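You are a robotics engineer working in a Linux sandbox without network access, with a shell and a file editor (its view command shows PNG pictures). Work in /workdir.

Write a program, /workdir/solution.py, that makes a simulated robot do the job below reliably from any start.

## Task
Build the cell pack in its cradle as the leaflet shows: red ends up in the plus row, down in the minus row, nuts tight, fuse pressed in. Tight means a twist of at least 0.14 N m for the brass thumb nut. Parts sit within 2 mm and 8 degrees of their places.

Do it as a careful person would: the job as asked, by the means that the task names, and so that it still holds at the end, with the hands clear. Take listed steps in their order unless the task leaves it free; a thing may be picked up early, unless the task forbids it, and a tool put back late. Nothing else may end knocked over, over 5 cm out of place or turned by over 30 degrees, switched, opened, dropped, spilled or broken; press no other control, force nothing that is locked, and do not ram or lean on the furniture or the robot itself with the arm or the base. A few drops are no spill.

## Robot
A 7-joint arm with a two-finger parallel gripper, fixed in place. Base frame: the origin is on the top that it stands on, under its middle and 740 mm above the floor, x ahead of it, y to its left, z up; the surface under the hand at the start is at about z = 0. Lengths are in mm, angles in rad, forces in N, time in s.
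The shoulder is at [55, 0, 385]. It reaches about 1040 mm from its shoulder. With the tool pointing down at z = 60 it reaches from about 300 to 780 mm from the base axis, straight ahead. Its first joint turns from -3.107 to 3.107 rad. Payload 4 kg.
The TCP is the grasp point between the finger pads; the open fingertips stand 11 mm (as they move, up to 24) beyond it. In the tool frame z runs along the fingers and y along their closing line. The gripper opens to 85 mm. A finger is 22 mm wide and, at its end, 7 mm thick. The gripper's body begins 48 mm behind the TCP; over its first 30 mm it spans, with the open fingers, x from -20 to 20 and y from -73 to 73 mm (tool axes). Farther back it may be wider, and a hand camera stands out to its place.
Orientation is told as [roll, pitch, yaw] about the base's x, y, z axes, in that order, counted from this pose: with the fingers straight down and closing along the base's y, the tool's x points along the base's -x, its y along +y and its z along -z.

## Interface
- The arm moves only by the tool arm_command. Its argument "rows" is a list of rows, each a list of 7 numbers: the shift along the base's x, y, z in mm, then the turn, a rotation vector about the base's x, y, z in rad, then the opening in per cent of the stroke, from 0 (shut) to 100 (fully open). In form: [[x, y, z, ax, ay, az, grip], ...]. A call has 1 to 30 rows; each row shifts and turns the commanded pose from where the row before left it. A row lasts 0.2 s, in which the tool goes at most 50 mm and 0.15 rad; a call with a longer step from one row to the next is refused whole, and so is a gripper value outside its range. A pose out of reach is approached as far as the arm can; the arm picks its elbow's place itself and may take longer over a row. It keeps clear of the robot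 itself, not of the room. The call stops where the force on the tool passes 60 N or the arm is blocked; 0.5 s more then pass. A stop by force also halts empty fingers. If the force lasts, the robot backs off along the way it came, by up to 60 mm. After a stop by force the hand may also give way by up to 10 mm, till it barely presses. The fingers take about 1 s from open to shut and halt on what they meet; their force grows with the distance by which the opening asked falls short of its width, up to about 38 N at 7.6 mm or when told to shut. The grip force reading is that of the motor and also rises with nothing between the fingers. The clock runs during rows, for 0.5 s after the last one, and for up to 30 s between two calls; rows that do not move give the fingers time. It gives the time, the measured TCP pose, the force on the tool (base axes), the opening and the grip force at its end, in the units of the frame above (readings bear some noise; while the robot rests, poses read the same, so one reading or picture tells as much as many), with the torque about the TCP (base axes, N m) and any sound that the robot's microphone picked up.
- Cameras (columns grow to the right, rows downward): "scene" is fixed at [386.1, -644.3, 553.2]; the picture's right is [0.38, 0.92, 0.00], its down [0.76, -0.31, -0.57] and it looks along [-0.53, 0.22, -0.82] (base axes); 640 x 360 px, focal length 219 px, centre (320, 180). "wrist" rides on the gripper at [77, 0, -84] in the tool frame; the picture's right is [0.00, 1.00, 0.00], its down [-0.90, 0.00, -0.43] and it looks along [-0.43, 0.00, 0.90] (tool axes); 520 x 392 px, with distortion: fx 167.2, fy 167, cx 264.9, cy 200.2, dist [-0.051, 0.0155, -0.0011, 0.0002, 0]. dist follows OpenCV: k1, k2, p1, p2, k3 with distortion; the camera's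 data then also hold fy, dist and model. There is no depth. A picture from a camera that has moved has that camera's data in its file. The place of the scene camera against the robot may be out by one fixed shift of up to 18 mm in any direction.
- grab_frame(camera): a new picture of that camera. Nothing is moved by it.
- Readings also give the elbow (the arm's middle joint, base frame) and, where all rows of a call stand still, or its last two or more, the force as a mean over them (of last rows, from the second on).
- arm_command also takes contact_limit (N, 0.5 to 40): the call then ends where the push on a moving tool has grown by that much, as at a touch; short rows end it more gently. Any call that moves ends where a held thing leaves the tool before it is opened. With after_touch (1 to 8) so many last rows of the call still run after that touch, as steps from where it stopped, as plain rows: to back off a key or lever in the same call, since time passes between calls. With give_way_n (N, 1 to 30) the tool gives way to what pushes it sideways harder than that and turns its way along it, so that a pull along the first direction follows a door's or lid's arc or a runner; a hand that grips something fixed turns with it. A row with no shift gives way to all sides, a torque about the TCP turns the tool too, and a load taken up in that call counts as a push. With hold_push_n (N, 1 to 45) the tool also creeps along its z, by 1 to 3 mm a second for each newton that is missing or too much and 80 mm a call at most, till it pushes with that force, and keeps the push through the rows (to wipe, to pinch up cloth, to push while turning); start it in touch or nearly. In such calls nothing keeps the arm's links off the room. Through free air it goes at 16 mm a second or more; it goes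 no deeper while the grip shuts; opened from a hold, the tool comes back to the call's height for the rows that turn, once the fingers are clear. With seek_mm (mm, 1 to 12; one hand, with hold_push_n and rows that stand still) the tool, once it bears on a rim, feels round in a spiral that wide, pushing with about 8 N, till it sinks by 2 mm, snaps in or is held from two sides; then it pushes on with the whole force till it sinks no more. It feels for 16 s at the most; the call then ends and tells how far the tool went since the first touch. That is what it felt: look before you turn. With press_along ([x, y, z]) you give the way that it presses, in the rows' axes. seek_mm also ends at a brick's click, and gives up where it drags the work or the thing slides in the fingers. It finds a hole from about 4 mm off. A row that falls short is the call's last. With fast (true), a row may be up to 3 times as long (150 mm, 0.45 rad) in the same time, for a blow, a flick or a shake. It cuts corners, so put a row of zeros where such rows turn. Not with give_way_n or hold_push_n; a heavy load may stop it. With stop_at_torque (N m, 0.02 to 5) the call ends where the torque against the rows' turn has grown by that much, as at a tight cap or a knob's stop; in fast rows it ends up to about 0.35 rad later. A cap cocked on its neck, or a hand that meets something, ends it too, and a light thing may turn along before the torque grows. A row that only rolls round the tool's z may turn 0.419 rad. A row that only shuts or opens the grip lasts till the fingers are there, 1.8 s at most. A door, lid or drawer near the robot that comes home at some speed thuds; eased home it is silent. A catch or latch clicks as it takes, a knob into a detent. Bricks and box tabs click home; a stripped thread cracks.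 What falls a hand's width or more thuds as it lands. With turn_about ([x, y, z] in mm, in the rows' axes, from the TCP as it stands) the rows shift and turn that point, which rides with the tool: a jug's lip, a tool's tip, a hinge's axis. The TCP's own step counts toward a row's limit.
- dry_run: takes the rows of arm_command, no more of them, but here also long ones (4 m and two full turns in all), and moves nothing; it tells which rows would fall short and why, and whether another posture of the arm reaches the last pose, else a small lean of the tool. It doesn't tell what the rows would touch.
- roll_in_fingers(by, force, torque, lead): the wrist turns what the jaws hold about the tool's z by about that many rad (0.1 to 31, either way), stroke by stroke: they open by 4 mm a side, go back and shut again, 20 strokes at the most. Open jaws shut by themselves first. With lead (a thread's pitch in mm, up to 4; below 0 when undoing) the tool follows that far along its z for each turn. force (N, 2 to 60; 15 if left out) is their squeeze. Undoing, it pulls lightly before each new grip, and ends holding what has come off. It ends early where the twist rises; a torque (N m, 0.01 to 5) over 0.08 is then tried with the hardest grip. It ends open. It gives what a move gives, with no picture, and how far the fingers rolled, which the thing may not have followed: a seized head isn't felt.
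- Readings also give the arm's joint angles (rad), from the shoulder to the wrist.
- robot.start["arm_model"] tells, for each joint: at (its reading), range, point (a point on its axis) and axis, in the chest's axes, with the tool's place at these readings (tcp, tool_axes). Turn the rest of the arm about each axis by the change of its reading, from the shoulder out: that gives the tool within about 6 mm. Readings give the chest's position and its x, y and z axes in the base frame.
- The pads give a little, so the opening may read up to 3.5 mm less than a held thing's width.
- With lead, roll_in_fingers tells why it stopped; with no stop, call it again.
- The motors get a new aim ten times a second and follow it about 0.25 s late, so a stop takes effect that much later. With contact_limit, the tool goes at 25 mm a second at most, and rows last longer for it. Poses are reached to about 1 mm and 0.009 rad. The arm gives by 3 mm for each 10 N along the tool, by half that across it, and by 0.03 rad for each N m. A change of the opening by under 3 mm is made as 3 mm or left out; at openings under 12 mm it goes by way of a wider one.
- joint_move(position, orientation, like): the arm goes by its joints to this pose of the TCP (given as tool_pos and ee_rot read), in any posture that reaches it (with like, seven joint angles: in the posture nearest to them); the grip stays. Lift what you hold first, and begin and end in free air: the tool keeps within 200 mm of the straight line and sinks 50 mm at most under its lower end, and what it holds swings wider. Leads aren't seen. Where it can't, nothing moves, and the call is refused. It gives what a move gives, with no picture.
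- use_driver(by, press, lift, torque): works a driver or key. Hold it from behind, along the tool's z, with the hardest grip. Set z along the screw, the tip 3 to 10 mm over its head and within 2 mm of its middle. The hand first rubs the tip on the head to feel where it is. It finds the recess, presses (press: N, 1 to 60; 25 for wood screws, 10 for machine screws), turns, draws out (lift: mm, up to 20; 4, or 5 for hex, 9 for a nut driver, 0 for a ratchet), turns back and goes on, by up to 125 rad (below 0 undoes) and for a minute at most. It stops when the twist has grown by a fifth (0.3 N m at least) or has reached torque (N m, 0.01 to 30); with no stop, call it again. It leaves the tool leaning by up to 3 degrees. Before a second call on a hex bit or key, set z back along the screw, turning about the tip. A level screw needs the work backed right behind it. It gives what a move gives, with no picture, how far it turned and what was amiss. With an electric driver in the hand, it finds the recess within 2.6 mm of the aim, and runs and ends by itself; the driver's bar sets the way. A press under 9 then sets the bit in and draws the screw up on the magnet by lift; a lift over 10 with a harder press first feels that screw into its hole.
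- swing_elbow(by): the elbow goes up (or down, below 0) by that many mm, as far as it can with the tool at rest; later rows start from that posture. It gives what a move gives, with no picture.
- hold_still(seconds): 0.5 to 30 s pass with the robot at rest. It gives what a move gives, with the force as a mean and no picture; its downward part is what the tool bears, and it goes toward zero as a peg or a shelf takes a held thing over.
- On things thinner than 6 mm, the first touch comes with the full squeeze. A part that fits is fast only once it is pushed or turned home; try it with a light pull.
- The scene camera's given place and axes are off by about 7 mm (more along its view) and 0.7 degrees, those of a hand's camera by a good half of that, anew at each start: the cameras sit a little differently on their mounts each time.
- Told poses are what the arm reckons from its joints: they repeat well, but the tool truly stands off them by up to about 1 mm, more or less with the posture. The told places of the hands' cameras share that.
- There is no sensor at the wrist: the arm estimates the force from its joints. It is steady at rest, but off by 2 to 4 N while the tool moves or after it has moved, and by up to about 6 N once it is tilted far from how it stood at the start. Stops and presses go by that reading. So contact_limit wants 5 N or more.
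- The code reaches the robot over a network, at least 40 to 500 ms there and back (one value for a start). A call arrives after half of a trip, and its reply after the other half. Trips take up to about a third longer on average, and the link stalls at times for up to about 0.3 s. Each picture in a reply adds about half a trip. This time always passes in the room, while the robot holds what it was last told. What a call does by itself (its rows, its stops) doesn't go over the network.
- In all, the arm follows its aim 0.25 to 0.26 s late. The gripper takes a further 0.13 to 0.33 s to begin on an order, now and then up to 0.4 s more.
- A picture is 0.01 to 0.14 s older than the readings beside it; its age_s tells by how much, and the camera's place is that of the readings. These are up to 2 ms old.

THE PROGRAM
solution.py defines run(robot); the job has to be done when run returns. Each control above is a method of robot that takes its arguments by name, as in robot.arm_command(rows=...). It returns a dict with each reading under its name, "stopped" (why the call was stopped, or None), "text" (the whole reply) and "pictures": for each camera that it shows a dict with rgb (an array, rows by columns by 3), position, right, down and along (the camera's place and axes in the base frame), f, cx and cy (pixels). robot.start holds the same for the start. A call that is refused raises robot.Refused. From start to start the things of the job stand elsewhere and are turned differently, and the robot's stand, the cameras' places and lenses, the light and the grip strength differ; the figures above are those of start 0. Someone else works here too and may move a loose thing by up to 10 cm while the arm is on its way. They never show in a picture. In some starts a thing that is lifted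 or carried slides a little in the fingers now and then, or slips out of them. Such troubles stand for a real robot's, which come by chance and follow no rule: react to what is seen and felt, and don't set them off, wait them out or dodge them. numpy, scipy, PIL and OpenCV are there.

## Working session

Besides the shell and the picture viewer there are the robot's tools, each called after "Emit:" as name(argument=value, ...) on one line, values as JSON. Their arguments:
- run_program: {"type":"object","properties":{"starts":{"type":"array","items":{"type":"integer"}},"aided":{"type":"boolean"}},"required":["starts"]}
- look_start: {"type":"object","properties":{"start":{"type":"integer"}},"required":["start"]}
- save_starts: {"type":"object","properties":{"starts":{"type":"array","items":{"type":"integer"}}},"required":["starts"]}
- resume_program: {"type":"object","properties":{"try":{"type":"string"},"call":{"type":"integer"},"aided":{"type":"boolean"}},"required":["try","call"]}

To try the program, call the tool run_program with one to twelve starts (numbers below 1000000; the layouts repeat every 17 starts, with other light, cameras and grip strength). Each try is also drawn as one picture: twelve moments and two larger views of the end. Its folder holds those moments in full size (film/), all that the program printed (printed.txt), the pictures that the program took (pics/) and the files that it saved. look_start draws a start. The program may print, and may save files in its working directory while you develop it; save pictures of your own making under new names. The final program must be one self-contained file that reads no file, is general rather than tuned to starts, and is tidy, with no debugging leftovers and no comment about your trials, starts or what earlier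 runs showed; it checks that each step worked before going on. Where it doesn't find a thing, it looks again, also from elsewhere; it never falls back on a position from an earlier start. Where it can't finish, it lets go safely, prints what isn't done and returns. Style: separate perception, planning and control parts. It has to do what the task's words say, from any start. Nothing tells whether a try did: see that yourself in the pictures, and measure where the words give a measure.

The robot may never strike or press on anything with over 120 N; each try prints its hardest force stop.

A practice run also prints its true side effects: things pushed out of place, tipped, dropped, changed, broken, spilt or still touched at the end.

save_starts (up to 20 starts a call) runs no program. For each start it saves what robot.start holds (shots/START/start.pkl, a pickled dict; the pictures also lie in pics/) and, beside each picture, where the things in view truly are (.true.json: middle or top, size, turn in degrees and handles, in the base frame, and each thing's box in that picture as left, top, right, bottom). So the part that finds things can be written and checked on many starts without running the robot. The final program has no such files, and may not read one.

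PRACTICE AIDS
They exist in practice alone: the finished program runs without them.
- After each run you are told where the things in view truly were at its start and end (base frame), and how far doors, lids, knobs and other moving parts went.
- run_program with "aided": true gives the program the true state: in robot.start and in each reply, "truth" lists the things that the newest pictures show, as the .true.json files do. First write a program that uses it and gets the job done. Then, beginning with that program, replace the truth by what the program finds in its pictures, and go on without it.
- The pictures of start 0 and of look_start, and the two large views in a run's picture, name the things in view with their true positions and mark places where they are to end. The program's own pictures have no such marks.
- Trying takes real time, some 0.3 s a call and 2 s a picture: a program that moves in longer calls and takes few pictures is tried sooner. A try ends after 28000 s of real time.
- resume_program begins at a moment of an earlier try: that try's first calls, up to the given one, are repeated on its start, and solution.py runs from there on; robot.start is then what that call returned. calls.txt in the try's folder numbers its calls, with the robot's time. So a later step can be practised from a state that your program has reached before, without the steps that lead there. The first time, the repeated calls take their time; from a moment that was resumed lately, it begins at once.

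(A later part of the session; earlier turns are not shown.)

```bash
cd /workdir; cat src/f_control.py src/g_job.py
```

```text
# =============================================================================
# Control
# =============================================================================

class Trouble(Exception):
    """A step didn't work out as planned."""


class Mishap(Trouble):
    """Trouble for which the plan is not to blame."""


class Arm:
    """The robot's controls, in terms of poses.

    The arm stops up to a millimetre off its commanded pose, now one way and now
    another. So moves start from `aim`, a running mean of where it stands.
    """
    STROKE = 85.0

    def __init__(self, robot):
        self.robot, self.camera = robot, Camera()
        self.opening = self.STROKE
        self.obstacles = ROBOT_BASE
        self.held = None        # the part in the fingers, with its pose in the tool frame
        self.held_gap = 0.0
        self.take(robot.start)

    def take(self, reply, commanded=None):
        self.fell_short = reply.get("out of reach, approached as far as the arm can")
        self.reply, self.stopped = reply, reply["stopped"] or self.fell_short
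        self.pose = shift(reply["tool_pos"]) @ turn(Rotation.from_euler("xyz", reply["ee_rot"]).as_rotvec()) @ DOWN
        self.gap, self.joints = reply["finger_gap"], reply["joint angles"]
        if commanded is None or self.stopped or norm((commanded - self.pose)[:3, 3]) > 4:
            self.aim, self.readings = self.pose, 1
        else:
            self.readings = min(self.readings + 1, 4)
            self.aim = line(commanded, self.pose)(1 / self.readings)

    def call(self, control, commanded=None, **arguments):
        try:
            self.take(control(**arguments), commanded)
        except self.robot.Refused as refusal:
            raise Trouble(f"a move was refused ({refusal})") from refusal
        if self.held and (self.gap < self.held_gap - 3.5 or "left the tool" in (self.stopped or "")):
            kind, self.held = self.held.kind, None
            raise Mishap(f"the {kind} slipped out of the fingers")

    @property
    def height(self):
        return self.pose[2, 3]

    @property
    def skin(self):
        """Points on the hand and on what it holds, in the tool frame."""
        skins = [hand_skin(round(gap)) for gap in (self.gap, max(self.gap, self.opening))]
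        return np.vstack(skins + ([self.held.skin] if self.held else []))

    def look(self):
        picture = self.robot.grab_frame(camera="wrist")["pictures"]["wrist"]
        return View(picture, self.camera, self.pose, self.gap)

    def follow(self, poses, still=0, **options):
        """Go through poses and then stand still for some rows. False if the arm was stopped."""
        poses = [line(a, b)(n / count) for a, b in itertools.pairwise([self.aim, *poses])
                 for count in [math.floor(stride(a, b, 49.0, 0.147)) + 1] for n in range(1, count + 1)]
        poses += [poses[-1] if poses else self.aim] * still
        grip = 100 * self.opening / self.STROKE
        yields = "hold_push_n" in options
        for first in range(0, len(poses), 30):
            batch = poses[first:first + 30]
            rows = [np.r_[(b - a)[:3, 3], rotation_between(a, b), grip].round(5).tolist()
                    for a, b in itertools.pairwise([self.aim, *batch])]
            self.call(self.robot.arm_command, None if yields else batch[-1], rows=rows, **options)
            if self.stopped:
                return False
        return True

    def go(self, goal, mm=15.0, **options):
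        return self.follow(through([self.aim, goal], mm), **options)

    def lower(self, height, mm, force):
        """Go straight down to a height of the TCP. False if the tool met something first."""
        return self.go(shift((height - self.aim[2, 3]) * Z) @ self.aim, mm, contact_limit=force)

    def press(self, force, rows, **options):
        self.follow([], still=rows, hold_push_n=force, press_along=[0, 0, -1], **options)

    def rise(self, level=CRUISE):
        corners = [self.aim, *way_out(self.aim, self.gap)]
        self.follow(through([*corners, raised(corners[-1], self.skin, level)], 20.0))

    def travel(self, goal):
        """Go up, across and down to a pose."""
        corners = [self.aim, *way_out(self.aim, self.gap)]
        self.follow(through(corners, 8.0) + route(corners[-1], self.joints, goal, self.skin, self.obstacles), still=1)
        if self.fell_short or not self.stopped and abs(self.joints[6] - easiest_posture(goal)[5]) > 2:
            self.unwind(goal)
        if self.stopped:
            raise Trouble(f"the arm was stopped on its way ({self.stopped})")
        if norm((goal - self.pose)[:3, 3]) > 4:
            self.go(goal)

    def unwind(self, goal):
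        """Go to a pose by the joints, high above the bench, so that the wrist gets the posture that was planned."""
        note("unwind", arm=self)
        self.raise_elbow()
        self.follow(through([self.aim, raised(self.aim, self.skin), aloft(self.aim, self.skin)], 25.0))
        if carry(self.pose, self.skin)[:, 2].min() < 300:
            raise Trouble("the arm can't get to its next pose")
        over, home = aloft(goal, self.skin), raised(goal, self.skin)
        angles = Rotation.from_matrix((over @ inv(DOWN))[:3, :3]).as_euler("xyz")
        self.call(self.robot.joint_move, position=over[:3, 3].tolist(), orientation=angles.tolist(),
                  like=joints_towards(over, home).tolist())
        note("jointmove", arm=self, goal=over)
        if not self.stopped:
            self.follow(through([self.aim, home, goal], 25.0), still=1)

    def raise_elbow(self):
        """The elbow strays sideways as the hand turns, which leaves the wrist less freedom."""
        drop = elbow_drop(self.pose, self.reply["elbow"])
        if drop > 25:
            self.call(self.robot.swing_elbow, self.aim, by=drop)
            note(f"elbow {drop:.0f} -> {elbow_drop(self.pose, self.reply['elbow']):.0f} {self.joints}", arm=self, goal=self.aim)

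    def set_opening(self, opening):
        self.opening = min(opening, self.STROKE)
        self.follow([], still=2)

    def grasp(self, part, hold):
        """Shut the fingers on a part; they bring it to their middle."""
        self.set_opening(0)
        if not max(hold.width - hold.slack, 1) < self.gap < hold.width + 2:
            raise Trouble(f"the fingers didn't get the {part.kind}")
        pose = inv(self.pose) @ part.pose
        self.held = Part(part.kind, shift(-carry(pose, part.shape.middle)[1] * Y) @ pose)
        self.held_gap = self.gap

    def release(self):
        self.held = None
        self.set_opening(self.gap + RELEASE + 1)
        self.rise()


class Scout:
    """Takes the hand camera about to find things and to check them."""
    # Viewpoints over the bench: x, y, z and the heading in which the camera looks.
    FIRST_ROUND = ([(x, 30, 190, -PI / 2) for x in (-230, -70, 90, 250)]
                   + [(x, 20, 190, PI / 2) for x in (250, 90, -70, -230)])
    SECOND_ROUND = ([(x, 110, 190, 0.0) for x in (-300, -110, 80, 270)]
                    + [(x, -140, 190, PI) for x in (360, 170, -20, -210)])

    def __init__(self, arm):
        self.arm, self.bench, self.phantoms = arm, None, []

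    def view_from(self, tool):
        self.arm.opening = Arm.STROKE
        self.arm.travel(viewpoint(tool, self.arm.skin, self.arm.obstacles))
        return self.arm.look()

    def views_from(self, points):
        return [self.view_from(self.bench.pose @ looking_down(point[:3], point[3])) for point in points]

    def views_round(self, point):
        """Pictures of a point from three sides, as near as is safe."""
        twists = sorted((-1.7, 0.0, 1.7), reverse=self.arm.joints[6] > 0)
        return [self.view_from(looking_down(point * (1, 1, 0), heading(point - SHOULDER) + PI + twist)) for twist in twists]

    def find_bench(self):
        """Find the cradle, fit the camera to its marks and list the parts."""
        ahead = 0.6 * heading(wrist_offset(self.arm.pose))
        for yaw, azimuth in itertools.product((PI, 2.0), (ahead, 0.7, -1.1, 0.0, 1.5, -1.9)):
            view = self.view_from(turn(Z, azimuth) @ looking_down((440, 0, 330), yaw))
            balance_colours(self.arm.camera, [view])
            pose = locate_cradle(view)
            if pose is not None:
                pose = locate_cradle(self.view_from(pose @ looking_down((0, 0, 200), -PI / 2)), 0.1)
            views = pose is not None and self.calibration_views(pose)
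            if views:
                self.list_parts(views)
                return self.bench
        raise Trouble("the cradle is nowhere to be seen")

    def calibration_views(self, pose):
        """Views of a bench that lies about at a pose; None unless the camera could be fitted to them."""
        camera, self.bench = self.arm.camera, Bench(pose)
        self.arm.obstacles = self.bench.fixtures()
        views = self.views_from([(55, 0, 135, -PI / 2), (-55, 0, 135, -PI / 2), *self.FIRST_ROUND,
                                 (-55, 0, 135, PI / 2), (55, 0, 135, PI / 2)])
        balance_colours(camera, views, self.bench)
        centre_mount(camera, views[0], views[-2], self.bench)
        if calibrate(camera, views, self.bench) > 0.45:
            return views
        camera.mount_error = np.eye(4)
        return None

    def list_parts(self, views, expected=(), thorough=False):
        """Note where the loose parts lie, with more views if some are missing or doubtful."""
        bench = self.bench
        wanted = Counter(place.kind for place in bench.open_places(PLACES))
        bench.loose = [] if thorough else find_parts(views, bench, wanted, expected, self.phantoms)
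        if sum(part.score > 0.55 for part in bench.loose) < wanted.total():
            views = views + self.views_from(self.SECOND_ROUND)
            bench.loose = find_parts(views, bench, wanted, expected, self.phantoms)

    def survey(self, places, thorough):
        """List the parts anew; some may be in the given places."""
        expected = [Part(place.kind, shift(height * Z) @ place.targets(self.bench)[0])
                    for place in places for height in (0, min(place.entry / 2, 6))]
        self.list_parts(self.views_from(self.FIRST_ROUND), expected, thorough)

    def inspect(self, part):
        """Measure a part closely."""
        views = self.views_round(part.middle)
        seen = search(views, part, self.bench)
        note("inspect", part=part, seen=seen, views=views)
        if seen.score < 0.5:
            self.phantoms.append(part)
            raise Mishap(f"the {part.kind} isn't where it was")
        part.pose, part.score = levelled(seen, self.bench).pose, seen.score

    def hover(self, part, grip):
        """Bring the hand over a grip and make sure that the part is still there."""
        arm, planned = self.arm, part.middle
        arm.opening = grip.opening
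        arm.raise_elbow()
        arm.travel(grip.way[-1])
        view = arm.look()
        seen = search([view], part, self.bench, (3, 3, 0.1, 0.002, 0.002, 0.05))
        note("hover", part=part, seen=seen, views=[view])
        if seen.score < 0.4 or norm(seen.middle - planned) > 2.5:
            self.inspect(part)
            if norm(part.middle - planned) > 2.5:
                raise Mishap(f"the {part.kind} isn't where it was")
            arm.opening = grip.opening
            arm.travel(grip.way[-1])

    def shows_in_place(self, part, place):
        """Does a part that was just let go sit in its place? If one picture leaves doubt, three more decide."""
        def shown_by(views, spread):
            seen = measure(views, part, self.bench, spread)
            note("after", part=part, seen=seen, views=views)
            return seen.score > 0.45 and place.holds(seen, self.bench)
        return (shown_by([self.arm.look()], (1, 1, 0.5, 0.01, 0.01, 0.02))
                or shown_by(self.views_round(part.middle), (2, 2, 2, 0.03, 0.03, 0.03)))


class Fitter:
    """What the hand does with a part."""
    NUT_TORQUE = 0.3        # N m; the least that counts as tight is 0.14

    def __init__(self, arm, bench):
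        self.arm, self.bench = arm, bench
        self.origin = None      # the pose from which the held part was taken

    def carry_out(self, transfer):
        """Take the part under the hand, bring it to its place and let go of it."""
        place, threaded = transfer.place, transfer.place.threads(transfer.part, self.bench)
        self.pick(transfer.part, transfer.grip)
        if place.name is None:
            self.set_down(transfer.target)
            return
        way = {"nut": self.start_nut, "fuse": self.press_fuse}.get(place.kind, self.insert)
        if not threaded and not any(way(self.line_up(transfer.target, place.entry), place.entry) for _ in range(3)):
            raise Trouble(f"the {place.name} doesn't go in")
        if place.kind == "nut":
            self.tighten(place)
        self.arm.release()

    def pick(self, part, grip):
        arm = self.arm
        tool, *corners = grip.way[:-1]
        arm.follow(through([arm.aim, *corners[::-1]], 10.0) + through([corners[0], tool], 4.0), contact_limit=9)
        if norm((tool - arm.pose)[:3, 3]) > (2 if arm.stopped else 4):
            raise Trouble(f"the fingers didn't get down to the {part.kind}")
        arm.grasp(part, grip.hold)
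        note("shut", arm=arm, goal=tool)
        self.bench.loose.remove(part)
        self.origin = part.pose

    def line_up(self, target, entry):
        """Bring the held part just over what it goes into. Returns the height of the TCP at its seat."""
        arm = self.arm
        arm.travel(raised(target @ inv(arm.held.pose), arm.skin, ROD_TOP + 8))
        view = arm.look()
        before = arm.held  # dev
        arm.held = measure_held(view, arm.held, self.bench)
        offset = seat_shift(view, self.bench, target[:3, 3], Part(arm.held.kind, view.tool @ arm.held.pose))
        tool = shift(offset) @ target @ inv(arm.held.pose)
        note("hand", view=view, before=before, held=arm.held, offset=offset, tool=tool)
        arm.go(shift((entry + 8) * Z) @ tool)
        arm.go(shift((entry + 3) * Z) @ tool, 3.0, contact_limit=12)
        return tool[2, 3]

    def insert(self, seat, entry):
        """Lower the held part, feeling round where it bears on a rim. True if it came to its seat."""
        arm = self.arm
        if arm.lower(seat + max(entry - 12, -3), 1.5, 12) and arm.height > seat + 1.5:
            arm.lower(seat - 3, 3.0, 12)
        note("touch", arm=arm)
        seated = arm.height < seat + 1.5
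        for feeling in ({"give_way_n": 3}, {"seek_mm": 2.5}, {"give_way_n": 3}):
            if not seated:
                arm.press(12, 5, **feeling)
                note(f"press {feeling}", arm=arm)
                if arm.height > seat + 1.5:
                    arm.lower(seat - 3, 3.0, 8)
                    note("down", arm=arm)
                seated = arm.height < seat + min(entry / 2, 4)
        return seated

    def start_nut(self, seat, entry):
        """Set the held nut on its rod. True if the rod went into its bore."""
        arm = self.arm
        arm.lower(seat, 1.0, 6)
        note("touch", arm=arm)
        if arm.height > seat + entry - 2.5:
            arm.press(8, 3, seek_mm=2.5)
            note("seek", arm=arm)
        return arm.height < seat + entry - 2.5

    def tighten(self, place):
        """Turn the held nut down its rod till it is tight."""
        arm = self.arm
        centre, seat = carry(arm.pose, arm.held.middle), carry(place.targets(self.bench)[0], arm.held.shape.middle)
        grip, lowest = np.array([*centre[:2], arm.height]), arm.height - (centre - seat)[2] - 1
        arm.held = None
        for _ in range(8):
            arm.call(arm.robot.roll_in_fingers, by=8, force=15, torque=self.NUT_TORQUE, lead=NUT_PITCH)
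            arm.opening = arm.gap
            note("roll", arm=arm)
            if twist_reached(arm.stopped, self.NUT_TORQUE) > 0.2:
                return
            if arm.stopped:
                break
            grip[2] = max(grip[2] - NUT_PITCH * arm.reply["fingers rolled"] / (2 * PI), lowest)
            arm.go(looking_down(grip, heading(-arm.pose[:3, 0])))
        raise Trouble(f"the {place.name} didn't come tight ({arm.stopped})")

    def press_fuse(self, seat, entry):
        """Find the slot with a light push, then press the held fuse home. True if it snapped in."""
        arm = self.arm
        arm.lower(seat, 1.0, 7)
        note("touch", arm=arm)
        if arm.height < seat + 2.5:     # the blades met neither the holder nor its springs
            return False
        arm.press(6, 6)
        note("press6", arm=arm)
        rim = arm.height
        arm.press(15, 8)
        note("press15", arm=arm)
        if arm.height > rim - 0.7:
            arm.press(15, 3, seek_mm=2.5)
            note("seek", arm=arm)
        for force in (28, 40):
            if arm.height < rim - 0.7 and "snap" not in arm.reply.get("heard", ""):
                arm.press(force, 10)
                note(f"press{force}", arm=arm)
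        return "snap" in arm.reply.get("heard", "")

    def set_down(self, target):
        """Lower the held part to a pose, or till it meets something, and let go."""
        seat = self.line_up(target, 6)
        for _ in range(2):
            if self.arm.height > seat + 1:
                self.arm.lower(seat - 3, 1.5, 7)
                note("set down", arm=self.arm)
        self.arm.release()

    def let_go(self):
        """Free the hand safely: a held part goes back to where it was, or else straight down."""
        try:
            if self.arm.held:
                self.set_down(self.origin)
        except Trouble:
            if self.arm.held:
                self.arm.lower(0, 4.0, 8)
        finally:
            self.arm.release()


def twist_reached(reason, asked):
    """The twist in N m that the reason for the end of a roll tells of."""
    told = re.search(r"at about ([\d.]+) N m", reason or "")
    return float(told[1]) if told else asked * ("torque asked for" in (reason or ""))


# =============================================================================
# The job
# =============================================================================

class Job:
    MOST_MOVES, PATIENCE = 120, 8     # faults allowed on the way to one place; a mishap counts half

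    def __init__(self, arm, scout, bench):
        self.scout, self.bench = scout, bench
        self.planner, self.fitter = Planner(bench), Fitter(arm, bench)

    @property
    def places(self):
        """The places that are still open in the first unfinished step of the leaflet."""
        return next(filter(None, map(self.bench.open_places, STEPS)), [])

    def build(self):
        faults = Counter()
        for _ in range(self.MOST_MOVES):
            if not self.places:
                return
            note("checkpoint", job=self, name=self.places[0].name)
            try:
                self.move(self.choose(self.places))
            except Trouble as trouble:
                note("trouble", trouble=trouble, arm=self.scout.arm)
                done = len(self.bench.built)
                faults[done] += 0.5 if isinstance(trouble, Mishap) else 1
                if faults[done] > self.PATIENCE:
                    raise
                print(f"Looking again: {trouble}.")
                self.fitter.let_go()
                self.take_stock(thorough=faults[done] >= 2)
        raise Trouble(f"no way was found to bring the {self.places[0].kind} to its place")

    def choose(self, places):
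        """The next transfer: straight to a place if that can be done, else to a stopover."""
        groups = parts_for(places, self.bench)
        for place, part in itertools.product(places, self.bench.loose):
            if place.threads(part, self.bench):
                places, groups = [place], [[part]]
        for parts in groups:
            for part in parts:
                if not (part.kind in ROUND_KINDS and is_upright(part.pose, 0.02) and part.score > 0.55):
                    self.scout.inspect(part)
            transfer = self.planner.next_transfer(parts, places)
            if transfer:
                return transfer
        raise Trouble(f"no {places[0].kind} is seen where the fingers can get at it")

    def move(self, transfer):
        """Carry a transfer out and check what came of it."""
        bench, place, part = self.bench, transfer.place, Part(transfer.part.kind, transfer.target)
        note("plan", transfer=transfer)
        try:
            self.scout.hover(transfer.part, transfer.grip)
            self.fitter.carry_out(transfer)
        except Trouble as trouble:
            if not isinstance(trouble, Mishap):
                self.planner.failed.append(transfer.grip.tool)
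            raise
        if place.name is None:
            bench.loose.append(part if transfer.outcome is None else Part(part.kind, transfer.outcome))
        elif self.scout.shows_in_place(part, place):
            bench.built[place.name] = part
        else:
            self.take_stock()
            strays = sum(other.kind == part.kind for other in bench.loose)
            if place.name not in bench.built and strays < sum(other.kind == part.kind for other in bench.open_places(PLACES)):
                print(f"The {place.name} was felt to go in and lies nowhere else, but it doesn't show clearly.")
                bench.built[place.name] = part

    def take_stock(self, thorough=False):
        """See where the parts are now; one that sits in its place counts as built in, but for a nut."""
        bench, places = self.bench, self.places
        uncovered = [place for place in PLACES if place.kind.endswith("bar") and "board" not in bench.built]
        bars = {place: bench.built.pop(place.name) for place in uncovered if place.name in bench.built}
        self.scout.survey([*bars, *places], thorough)
        for place, bar in bars.items():     # a bar may have been knocked off its pins, or just be hidden
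            bench.loose = [part for part in bench.loose if part.kind != bar.kind or part.score > 0.6]
            if not any(part.kind == bar.kind for part in bench.loose):
                bench.built[place.name] = bar
        for place, part in itertools.product([*bars, *places], list(bench.loose)):
            if place.name not in bench.built and part.kind != "nut" and part.score > 0.5 and place.holds(part, bench):
                bench.loose.remove(part)
                bench.built[place.name] = part


def run(robot):
    arm = Arm(robot)
    scout, job = Scout(arm), None
    try:
        job = Job(arm, scout, scout.find_bench())
        job.build()
        print("The cell pack is built.")
    except Trouble as trouble:
        missing = job.bench.open_places(PLACES) if job else PLACES
        print(f"Stopped: {trouble}. Not done: {', '.join(place.name for place in missing)}.")
    with contextlib.suppress(Trouble):
        if arm.held:
            job.fitter.let_go()
        arm.set_opening(arm.gap + RELEASE)
        arm.rise(200)
```

```bash
cd /workdir; cat src/c_perception.py src/d_finding.py
```

```text
# =============================================================================
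# Perception
# =============================================================================

HUES = {"red": (358, 13), "copper": (25, 10), "brass": (38, 8), "yellow": (52, 9),
        "green": (145, 20), "teal": (184, 17), "blue": (222, 16)}
BOARD_RGB = np.array([113.0, 118.0, 127.0])
PROFILE_STEP = 0.5


class Camera:
    """What is learnt about the hand camera: the error of its mount and its colour cast."""

    def __init__(self):
        self.mount_error = np.eye(4)
        self.gains = np.ones(3)


class View:
    """A picture of the hand camera."""

    def __init__(self, picture, camera, tool, gap):
        self.camera, self.raw, self.tool, self.gap = camera, picture["rgb"], tool, gap
        axes = np.array([picture[name] for name in ("right", "down", "along")], float).T
        self.told = shift(picture["position"]) @ turn(Rotation.from_matrix(axes).as_rotvec())
        self.focal = np.array([picture["f"], picture.get("fy", picture["f"])])
        self.centre = np.array([picture["cx"], picture["cy"]])
        self.distortion = picture.get("dist", np.zeros(5))
        self.hand = [solid.at(tool) for solid in hand_solids(round(gap))[:-2]]
        self.cache = {}

    @property
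    def pose(self):
        return self.told @ self.camera.mount_error

    @property
    def eye(self):
        return self.pose[:3, 3]

    def project(self, points):
        pose = self.pose
        local = (points - pose[:3, 3]) @ pose[:3, :3]
        depth = np.maximum(local[..., 2], 0.3 * norm(local))
        x, y = local[..., 0] / depth, local[..., 1] / depth
        k1, k2, p1, p2, k3 = self.distortion
        r2 = x * x + y * y
        gain = 1 + r2 * (k1 + r2 * (k2 + r2 * k3))
        bent = [x * gain + 2 * p1 * x * y + p2 * (r2 + 2 * x * x), y * gain + p1 * (r2 + 2 * y * y) + 2 * p2 * x * y]
        return np.stack(bent, -1) * self.focal + self.centre

    def within(self, pixels):
        height, width = self.raw.shape[:2]
        return ((pixels > 4) & (pixels < (width - 4, height - 4))).all(-1)

    def sees(self, points, solids=()):
        """Which points are in the picture and hidden neither by the hand nor by the solids."""
        seen = self.within(self.project(points))
        if not seen.any():
            return seen
        eye, middle = self.eye, points.mean(0)
        spread, sight = norm(points - middle).max(), middle - eye
        for solid in self.hand + list(solids):
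            offset = solid.pose[:3, 3] - eye
            aside = norm(offset - sight * np.clip(offset @ sight / (sight @ sight), 0, 1))
            if aside < spread + norm(solid.half):
                seen &= ~solid.hides(eye, points)
        return seen

    def free_of_hand(self):
        """1 for the pixels in which the hand doesn't show, else 0."""
        mask = np.ones(self.raw.shape[:2], np.float32)
        for solid in self.hand:
            pixels = self.project(solid.surface(10.0)[0]).astype(np.int32)
            cv2.fillConvexPoly(mask, cv2.convexHull(pixels), 0)
        return mask

    def image(self, colour=None):
        """The picture without its cast, or how well each pixel fits a colour (0 to 1)."""
        key = (colour, *self.camera.gains)
        if key not in self.cache:
            self.cache[key] = (self.raw * self.camera.gains if colour is None else self.match(colour)).astype(np.float32)
        return self.cache[key]

    def match(self, colour):
        hue, saturation, value = cv2.split(cv2.cvtColor(self.image(), cv2.COLOR_RGB2HSV))
        if colour == "white":
            return ramp(value, 60, 190) * ramp(saturation, 0.4, 0.25)
        if colour == "glare":
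            return ramp(self.raw.max(-1), 235, 250)
        if colour == "bore":
            around = cv2.morphologyEx(value, cv2.MORPH_CLOSE, np.ones((15, 15)))
            return ramp(value / (around + 1), 0.8, 0.4)
        if colour == "beige":
            warmth = self.image() @ np.float32(CONTRASTS["yellow"]) / (value + 1)
            return ramp(warmth, 0.03, 0.07) * ramp(saturation, 0.3, 0.2) * ramp(value, 25, 45)
        middle, width = HUES[colour]
        off = np.abs((hue - middle + 180) % 360 - 180)
        return ramp(off, 1.3 * width, 0.7 * width) * ramp(saturation, 0.2, 0.4) * ramp(value * saturation, 6, 16)

    def sample(self, pixels, colour=None):
        """Values of image(colour) at a table of pixels."""
        return cv2.remap(self.image(colour), pixels.astype(np.float32), None, cv2.INTER_LINEAR,
                         borderMode=cv2.BORDER_REPLICATE)


def balance_colours(camera, views, bench=None):
    """Take the cast out, by the work board's grey or, before that is found, by the whole picture."""
    colours = []
    for view in views:
        if bench is None:
            colours.append(view.raw[:220:4, ::4].reshape(-1, 3) * BOARD_RGB / BOARD_RGB.mean())
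        else:
            spots = carry(bench.pose, [(x, y, BOARD_TOP) for x in range(-330, 331, 20) for y in range(-90, 191, 20)])
            pixels = view.project(spots[view.sees(spots, bench.fixtures())]).astype(int)
            colours.append(view.raw[pixels[:, 1], pixels[:, 0]])
    colours = np.vstack(colours) + 1.0
    level = colours.mean(1, keepdims=True)
    camera.gains = BOARD_RGB / (np.median(colours / level, 0) * np.median(level))


# ---- fitting the edges of a shape to pictures -------------------------------

@dataclass
class Matches:
    """Model edge points, and how far from each the picture's edge lies."""
    points: np.ndarray
    slopes: np.ndarray      # pixels across the edge for each mm that the point moves
    misses: np.ndarray
    strengths: np.ndarray

    def weights(self, scale):
        found = self.strengths > 2.5
        typical = np.median(self.strengths[found]) if found.any() else 1.0
        return found * ramp(self.strengths / typical, 0.15, 0.7) / (1 + (self.misses / scale) ** 2) ** 2

    def rows(self, about):
        """How the misses shrink with a shift and with a turn about a point."""
        return np.hstack([self.slopes, np.cross(self.points - about, self.slopes)])

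    def hits(self):
        return (np.abs(self.misses) < 0.9) & (self.strengths > 4)


def visible_edges(view, shape, pose, solids):
    edges = shape.edges_seen_from(carry(inv(pose), view.eye))
    own = [solid.at(pose) for solid in shape.solids]
    seen = view.sees(carry(pose, edges[0]), [*solids, *own]) if len(edges[0]) else []
    return [column[seen] for column in edges]


def match_edges(view, edges, pose, reach):
    """Search up to `reach` pixels across each model edge for the step in colour."""
    points, contrast = carry(pose, edges[0]), edges[3]
    pixels = view.project(points)
    motion = np.stack([view.project(points + 0.1 * axis) - pixels for axis in (X, Y, Z)], -1) / 0.1
    along, outward = (dot(motion, (v @ pose[:3, :3].T)[:, None]) for v in edges[1:3])
    across = unit(along[:, ::-1] * (1, -1))
    across *= np.sign(dot(across, outward))[:, None]
    steps = np.arange(-round(reach / PROFILE_STEP) - 4, round(reach / PROFILE_STEP) + 5) * PROFILE_STEP
    profile = view.sample(pixels[:, None] + steps[:, None] * across[:, None])
    fall = (profile[:, :-4] + 1.5 * profile[:, 1:-3] - 1.5 * profile[:, 3:-1] - profile[:, 4:]) / 3.5
    steps = steps[2:-2]
    fall = np.where(contrast.any(1)[:, None], dot(fall, contrast[:, None]), norm(fall) / math.sqrt(3))
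    inner = fall[:, 1:-1]
    peaks = (inner >= fall[:, :-2]) & (inner > fall[:, 2:])
    best = (inner * peaks * np.exp(-0.5 * (steps[1:-1] / reach) ** 2)).argmax(1)
    index = np.arange(len(points))
    a, b, c = (fall[index, best + k] for k in range(3))
    misses = steps[best + 1] + PROFILE_STEP * np.clip(0.5 * (a - c) / np.minimum(a - 2 * b + c, -1e-6), -1, 1)
    return Matches(points, dot(motion.transpose(0, 2, 1), across[:, None]), misses, b * peaks[index, best])


def fit_pose(views, shape, pose, spread, solids=(), axes=np.eye(3), reaches=(4, 3, 2, 1.5, 1.5), about=None):
    """Move a shape till its edges lie on those in the views.

    `spread` tells how far the pose may be off, along and about the given axes.
    Returns the pose and the share of the visible edge points that were found.
    """
    about = shape.middle if about is None else about
    frame = np.kron(np.eye(2), axes) * np.asarray(spread, float)
    total, hits = np.zeros(6), []
    for count, reach in enumerate(reaches):
        if count % 2 == 0:
            edges = [(view, visible_edges(view, shape, pose, solids)) for view in views]
        pivot = carry(pose, about)
        lhs, rhs, hits = np.eye(6), -total, []
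        for view, seen in edges:
            if len(seen[0]):
                matches = match_edges(view, seen, pose, reach)
                rows = matches.rows(pivot) @ frame
                weights = matches.weights(reach / 1.5 if reach > 1.5 else 0.7) / 0.6 ** 2
                lhs = lhs + rows.T @ (rows * weights[:, None])
                rhs = rhs + rows.T @ (matches.misses * weights)
                hits.extend(matches.hits())
        step = np.linalg.solve(lhs, rhs)
        total += step
        pose = moved(pose, *np.split(frame @ step, 2), about=pivot)
    return pose, sum(hits) / max(len(hits), np.clip(len(views), 1, 3) * len(shape.points) / 6)


def colour_share(views, shape, pose, solids=()):
    """How well the pictures show each of the shape's colours where it should be (0 to 1)."""
    shares, weights = [], []
    hiding = [*solids, *[solid.at(pose) for solid in shape.solids]]
    for colour, points, normals in shape.colours:
        points, normals, values = carry(pose, points), normals @ pose[:3, :3].T, []
        for view in views:
            facing = points[dot(unit(view.eye - points), normals) > 0.35]
            facing = facing[view.sees(facing, hiding)] if len(facing) else facing
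            if len(facing):
                pixels = view.project(facing)[None]
                values.extend(np.maximum(view.sample(pixels, colour), 0.5 * view.sample(pixels, "glare"))[0])
        if values:
            shares.append(max(np.mean(values), 0.02))
            weights.append(min(len(values), 12))
    return math.exp(np.average(np.log(shares), weights=weights)) if shares else 0.0


# ---- the cradle and the camera's mount --------------------------------------

def plane_grid(frame, xs, ys, z, step):
    """A table of points on a level plane of a frame."""
    x, y = np.meshgrid(np.arange(*xs, step), np.arange(*ys, step))
    return carry(frame, np.stack([x, y, np.full(x.shape, float(z))], -1))


def best_peaks(score, count, radius):
    """The highest places (row, column) of a table, at least `radius` cells apart."""
    score, places = score.copy(), []
    for _ in range(count):
        row, column = np.unravel_index(score.argmax(), score.shape)
        places.append((row, column))
        cv2.circle(score, (int(column), int(row)), int(radius), -9.0, -1)
    return places


def cradle_guess(view, step=3.0):
    """The bench pose at which two red and two blue marks show best on a dark block, and how well (0 to 1)."""
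    points = plane_grid(shift(view.eye * (1, 1, 0)), (-480, 480), (-480, 480), CRADLE_TOP, step)
    pixels = view.project(points)
    seen = view.within(pixels).astype(np.float32)
    rgb = view.sample(pixels)
    red, blue = (np.tanh(3 * cv2.GaussianBlur(ramp(rgb @ np.float32(CONTRASTS[c]), 8, 35) * seen, (0, 0), 1.1))
                 for c in ("red", "blue"))
    dark = cv2.blur(ramp(rgb.mean(-1), 110, 55) * ramp(np.ptp(rgb, axis=-1), 30, 15) * seen, (3, 3))
    plain = ramp(np.ptp(rgb, axis=-1), 40, 20)

    def score(yaw):
        def under(layer, x, y):
            return np.roll(layer, -np.round(carry(turn(Z, yaw), (x, y, 0))[1::-1] / step).astype(int), (0, 1))
        marks = np.prod([(0.2 + under(red, x, -19.5)) * (0.2 + under(blue, x, 18.5)) / 1.44 for x in (-57, 57)], 0)
        block = np.mean([under(dark, x, 0) for x in POCKETS_X], 0)
        board = np.mean([under(plain, x, 52) for x in (-40, 40)], 0)
        return marks * (0.1 + block) * (1 + board) / 2.2
    yaws = np.arange(0, 2 * PI, 0.04)
    scores = np.array([score(yaw) for yaw in yaws], np.float32)
    scores = (np.roll(scores, 1, 0) + 2 * scores + np.roll(scores, -1, 0)) / 4
    best, row, column = np.unravel_index(scores.argmax(), scores.shape)
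    return shift(points[row, column] * (1, 1, 0)) @ turn(Z, yaws[best]), scores.max()


def locate_cradle(view, least=0.4):
    """The bench pose that one picture shows, or None."""
    guess, score = cradle_guess(view)
    if score < least:
        return None
    pose, _ = fit_pose([view], CRADLE, guess, (5, 5, 6, 0, 0, 0.04), reaches=(5, 4, 3, 2, 1.5, 1.5))
    return moved(pose, -pose[2, 3] * Z)


def centre_mount(camera, first, second, bench):
    """Take most of the mount's error out by two views of the cradle from opposite sides."""
    poses = [locate_cradle(view, 0.05) for view in (first, second)]
    if all(pose is not None and norm((pose - bench.pose)[:3, 3]) < 25 for pose in poses):
        miss = (poses[1] - poses[0])[:3, 3] / 2
        camera.mount_error = camera.mount_error @ shift(miss @ first.pose[:3, :3])
        bench.pose = moved(poses[0], miss)


def calibrate(camera, views, bench):
    """Fit the camera's mount and the bench pose to the cradle's marks. Returns the share of edges found."""
    spread = np.array([5, 5, 5, 0.008, 0.008, 0.008, 30, 30, 0.2])
    total, hits = np.zeros(9), []
    for reach in (8, 8, 6, 4, 3, 2, 1.5, 1.5):
        lhs, rhs, hits = np.eye(9), -total, []
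        for view in views:
            edges = visible_edges(view, CRADLE, bench.pose, bench.solids())
            if not len(edges[0]):
                continue
            matches = match_edges(view, edges, bench.pose, reach)
            of_mount = -matches.rows(view.eye) @ np.kron(np.eye(2), view.pose[:3, :3])
            rows = np.hstack([of_mount, matches.rows(bench.pose[:3, 3])[:, [0, 1, 5]]]) * spread
            weights = matches.weights(reach / 2)
            lhs = lhs + rows.T @ (rows * weights[:, None])
            rhs = rhs + rows.T @ (matches.misses * weights)
            hits.extend(matches.hits())
        step = np.linalg.solve(lhs, rhs)
        total += step
        step = step * spread
        camera.mount_error = camera.mount_error @ shift(step[:3]) @ turn(step[3:6])
        bench.pose = moved(bench.pose, (*step[6:8], 0), step[8] * Z)
    return np.mean(hits) if hits else 0.0


# ---- finding the loose parts ------------------------------------------------

class Scan:
    """The colours in the space above the bench, as far as several views agree on them."""
    STEP, MARGIN = 2.0, 50

    def __init__(self, views, bench, ground_height):
        self.views = [(view, view.free_of_hand()) for view in views]
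        self.ground = plane_grid(bench.pose, SEARCH_X, SEARCH_Y, 0, self.STEP)
        self.ground[..., 2] = ground_height(self.ground)
        self.sights, self.layers = {}, {}

    def sight(self, height):
        """For each view: where a layer lies in it, and how much the view counts there."""
        if height not in self.sights:
            points = self.ground + height * Z
            self.sights[height] = []
            for view, free in self.views:
                pixels = view.project(points).astype(np.float32)
                weight = cv2.remap(free, pixels, None, cv2.INTER_NEAREST) / norm(points - view.eye)
                weight *= ~ROBOT_FOOT.hides(view.eye, points.reshape(-1, 3)).reshape(weight.shape)
                self.sights[height].append((view, pixels, weight.astype(np.float32)))
        return self.sights[height]

    def layer(self, colour, height):
        if (colour, height) not in self.layers:
            total = sum(view.sample(pixels, colour) * weight for view, pixels, weight in self.sight(height))
            mean = total / (sum(weight for _, _, weight in self.sight(height)) + 1e-3)
            self.layers[colour, height] = np.pad(mean, self.MARGIN)
        return self.layers[colour, height]

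    def mean(self, colour, points):
        """The mean of a colour over a pattern of points, for every place of the pattern."""
        rows, columns = self.ground.shape[:2]
        total = np.zeros((rows, columns), np.float32)
        for x, y, height in points:
            i, j = (self.MARGIN + round(v / self.STEP) for v in (y, x))
            total += self.layer(colour, 6 * int(height / 6) + 2)[i:i + rows, j:j + columns]
        return total / len(points)


class Rest:
    """One way in which a kind of part lies on a level floor, and its pattern of colours."""

    def __init__(self, kind, tilt=UPRIGHT, yaw_span=0.0, propped=0.0):
        self.kind, shape = kind, SHAPES[kind]
        self.pose = shift(propped * Z) @ laid(kind, tilt)
        self.yaws = np.arange(0, yaw_span or 1e-3, min(0.4, 5 / shape.radius))
        self.pattern = [(solid.colour, *self.probes(shape, solid)) for solid in shape.solids if solid.colour]
        if tilt[2, 2] < -0.5:
            del self.pattern[1:]    # a cell's red end or a bar's post may be hidden then
        if tilt[2, 2] > 0.5:
            for colour, points in shape.marks:
                self.pattern.append((colour, carry(self.pose, points), carry(self.pose, ring(6) * 6 + points[0])))

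    def probes(self, shape, solid):
        """Points within a solid, where its colour should show, and beside it, where it should not."""
        pick = np.random.default_rng(0).permutation
        inside = Solid(solid.pose, np.maximum(solid.half - 2.5, 0.1), solid.round).surface(4.0)[0]
        for centre, radius in shape.holes:
            inside = inside[norm((inside - centre)[:, :2 if radius > 9 else 3]) > radius]
        placed = solid.at(self.pose)
        points, normals = placed.surface(4.0)
        beside = pick((points + 6 * normals)[np.abs(normals[:, 2]) < 0.3])[:16]
        beside[:, 2] = placed.pose[2, 3]
        openings = [carry(self.pose, centre) for centre, radius in shape.holes if radius > 9]
        return pick(carry(self.pose, inside))[:28], np.array([*beside, *openings, *openings])

    def score(self, scan, yaw):
        spin = turn(Z, yaw)
        scores = [scan.mean(colour, carry(spin, inside)) - scan.mean(colour, carry(spin, beside))
                  for colour, inside, beside in self.pattern]
        return np.prod(np.maximum(scores, 0), 0) ** (1 / len(scores))

    def guesses(self, scan, bench, count):
        scores = np.array([self.score(scan, yaw) for yaw in self.yaws])
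        score, poses = scores.max(0), []
        for row, column in best_peaks(score, count, 6):
            if score[row, column] > max(0.1, 0.4 * score.max()):
                spin = turn(Z, heading(bench.pose[:3, 0]) + self.yaws[scores[:, row, column].argmax()])
                poses.append(shift(scan.ground[row, column]) @ spin @ self.pose)
        return poses


RESTS = [
    Rest("cell"), Rest("cell", UPSIDE_DOWN), Rest("cell", ON_SIDE, 2 * PI),
    Rest("sleeve"), Rest("sleeve", ON_SIDE, PI), Rest("nut"), Rest("fuse", ON_SIDE, PI),
    Rest("grid", yaw_span=PI, propped=4), Rest("board", yaw_span=2 * PI, propped=4),
    *[Rest(bar, tilt, span, propped) for bar in ("plus bar", "minus bar")
      for tilt, span, propped in ((UPRIGHT, PI, 3), (ON_SIDE, 2 * PI, 0))],
]
# How a part may come to lie after a fall.
ODD_RESTS = [
    *[Rest("cell", turn(X, roll), 2 * PI) for roll in (0.5, 1.15, 2.0, 2.65)],
    *[Rest("sleeve", turn(X, roll), 2 * PI) for roll in (0.5, 1.15)],
    Rest("nut", turn(X, 0.6), 2 * PI), Rest("nut", ON_SIDE, PI),
    *[Rest("fuse", tilt, 2 * PI) for tilt in (UPRIGHT, UPSIDE_DOWN, turn(Y, PI / 2), turn(X, 1.0), turn(X, 2.15))],
    *[Rest(bar, tilt, 2 * PI) for bar in ("plus bar", "minus bar")
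      for tilt in (turn(X, 0.7), turn(X, 2.3), UPSIDE_DOWN, turn(Y, 0.35))],
    *[Rest(plate, turn(axis, 0.35), 2 * PI) for plate in ("grid", "board") for axis in (X, Y)],
]


def nearest_views(views, point, count, solids=()):
    seeing = [view for view in views if view.sees(point[None], solids)[0]]
    return sorted(seeing, key=lambda view: norm(view.eye - point))[:count]


def blade_contrast(views, pose):
    """How much the brightness varies across the place of each of a fuse's blades."""
    spots = carry(pose, [[(x, 0, z) for z in (1.5, 3, 4.5)] for x in range(-8, 9)])
    changes = [np.abs(np.diff(view.sample(view.project(spots)).mean((1, 2)))) for view in views]
    return sum(change.reshape(2, -1).sum(1).min() for change in changes)


def measure(views, part, bench, spread=None):
    """The part as it fits the views best, with a score (0 to 1) for its edges and colours."""
    shape, tilt = part.shape, min(0.15, part.shape.radius / 200)
    near = [solid for solid in bench.solids(without=part) if solid.distance(part.middle) < 250]
    pose, edges = fit_pose(views, shape, part.pose, spread or (4, 4, 4, tilt, tilt, 0.15), near,
                           reaches=(5, 4, 3, 2, 1.5, 1.5))
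    if part.kind == "fuse" and not spread:
        other_way = pose @ shift((BLADE + FUSE_HEIGHT) * Z) @ turn(Y, PI)
        pose = max(pose, other_way, key=lambda way: blade_contrast(views, way))
    return Part(part.kind, pose, math.sqrt(edges * colour_share(views, shape, pose, near)))


def search(views, part, bench, spread=None):
    """Like measure, for a part that may be a finger's width off its pose."""
    others = Bench(bench.pose, [other for other in bench.loose if other is not part], bench.built)
    offsets = [8 * X, -8 * X, 8 * Y, -8 * Y]
    if not spread:
        offsets += [length * part.pose[:3, part.shape.long_axis] for length in (-14, -7, 7, 14)]
    here, *beside = (measure(views, Part(part.kind, shift(offset) @ part.pose), others, spread)
                     for offset in (0 * Z, *offsets))
    best = max(beside, key=lambda fit: fit.score)
    return best if best.score > here.score + 0.04 else here


def seat_shift(view, bench, point, held):
    """How far a point of the pack lies off its place, as the pack's top or the cradle shows in a view."""
    top = bench.built.get("board") or bench.built.get("grid")
    shape, pose = (top.shape, top.pose) if top else (CRADLE, bench.pose)
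    hiding = [solid for part in (*bench.parts(), held) if part is not top for solid in part.solids()]
    seen, share = fit_pose([view], shape, pose, (1, 1, 0.3, 0.002, 0.002, 0.01), hiding, reaches=(3, 2, 1.5, 1.5))
    return (carry(seen @ inv(pose), point) - point) * (1, 1, 0) * (share > 0.45)


def measure_held(view, held, bench):
    """The part in the fingers, with its pose in the tool frame.

    One picture can't tell a shift across the fingers from a slide along them. The
    first is small, as the part was seen when it was gripped; the second goes down.
    """
    shape, pose = held.shape, view.tool @ held.pose
    grip_point = carry(inv(held.pose), (fingertip(view.gap) - 5) * Z)
    axes = frame_at(0 * Z, Z, view.tool[:3, 1])[:3, :3]

    def fit(start, spread, reaches):
        return fit_pose([view], shape, start, spread, bench.solids(), axes, reaches, grip_point)
    best, _ = fit(pose, (0.6, 0.6, 0.15, 0.003, 0.003, 0.01), (3, 2, 1.5, 1.5))
    across = (carry(best, grip_point) - carry(pose, grip_point)) @ axes[:, 0]
    most = 0.0 if held.kind == "nut" else 0.7       # the glare on a nut's top blurs its edges
    best = shift((np.clip(across, -most, most) - across) * axes[:, 0]) @ best
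    _, share = fit(best, np.zeros(6), (1.5,))
    sway = 0.08 if shape.radius > 20 else 0.003
    slid, slid_share = max((fit(shift(-drop * Z) @ pose, (0.05, 0.6, 2, 0.003, sway, 0.01), (5, 4, 3, 2, 1.5, 1.5))
                            for drop in (0, 4, 8, 12)), key=lambda result: result[1])
    note("slide", share=share, slid=slid_share, drop=(carry(pose, grip_point) - carry(slid, grip_point))[2])
    drop = (carry(pose, grip_point) - carry(slid, grip_point))[2]
    if slid_share > share + 0.15 and drop > (2.5 if held.kind == "nut" else -1):
        best, share = slid, slid_share
    return Part(held.kind, inv(view.tool) @ best, share)


def levelled(part, bench):
    """The part level and on the floor, unless it leans on something or lies too far from that."""
    pose, skin, extents = part.pose, part.skin, np.ptp(part.shape.skin, axis=0) / 2
    props = [solid for solid in bench.solids(without=part) if solid.top > BOARD_TOP + 1]
    free = np.ptp(bench.floor(skin)) == 0 and clearance(skin, props) > 2.5
    for axis, extent in enumerate(extents):
        direction = pose[:3, axis]
        if abs(direction[2]) < min((3.0 if free else 1.3) / extent, 0.4):
            pose = moved(pose, 0 * Z, swing(direction, unit(direction * (1, 1, 0))), part.middle)
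    skin = carry(pose, part.shape.skin)
    heights = skin[:, 2] - bench.floor(skin)
    above = heights[heights > -4].min(initial=9)
    return Part(part.kind, shift(-above * Z) @ pose if above < (3 if free else 2) else pose, part.score)


def overlaps(part, other):
    """Do two parts claim the same space?"""
    if norm(part.middle - other.middle) > part.shape.radius + other.shape.radius:
        return False
    return any(np.mean(np.min([solid.distance(a.skin) for solid in b.solids()], 0) < 0.5) > 0.2
               for a, b in ((part, other), (other, part)))


def claims_built_space(part, bench):
    """Is a part found where one that is built in is known to be?"""
    return any(overlaps(part, other) if other.kind == part.kind else clearance(part.middle[None], other.solids()) < 0
               for other in bench.built.values())


def find_parts(views, bench, wanted, expected=(), phantoms=()):
    """The loose parts that the views show: of each kind as many as wanted, or fewer.

    Some are expected at certain poses; phantoms are finds that a closer look didn't bear out.
    """
    bare, found, candidates = Bench(bench.pose, [], bench.built), [], []

    def consider(guess, odds):
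        part = measure(nearest_views(views, guess.middle, 6), guess, bare)
        refuted = any(other.kind == part.kind and norm(other.middle - part.middle) < 15 for other in phantoms)
        part.score *= odds * (0.7 if refuted else 1.0)
        if part.score > 0.35 and not claims_built_space(part, bench):
            candidates.append(part)
    for guess in expected:
        consider(guess, 1.05)
    on_floor, on_top = Scan(views, bare, bare.floor), Scan(views, bare, bare.roof)
    for (rests, odds), scan in itertools.product(((RESTS, 1.0), (ODD_RESTS, 0.88)), (on_floor, on_top)):
        unsure = wanted - Counter(part.kind for part in found if part.score > 0.65)
        for rest in [rest for rest in rests if rest.kind in unsure]:
            for pose in rest.guesses(scan, bare, sum(place.kind == rest.kind for place in PLACES) + 5):
                consider(Part(rest.kind, pose), odds)
        found = []
        for part in sorted(candidates, key=lambda part: -part.score):
            missing = wanted[part.kind] - sum(other.kind == part.kind for other in found)
            if missing and not any(overlaps(part, other) for other in found):
                found.append(levelled(part, bare))
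    note("candidates", parts=candidates)
    return found
```

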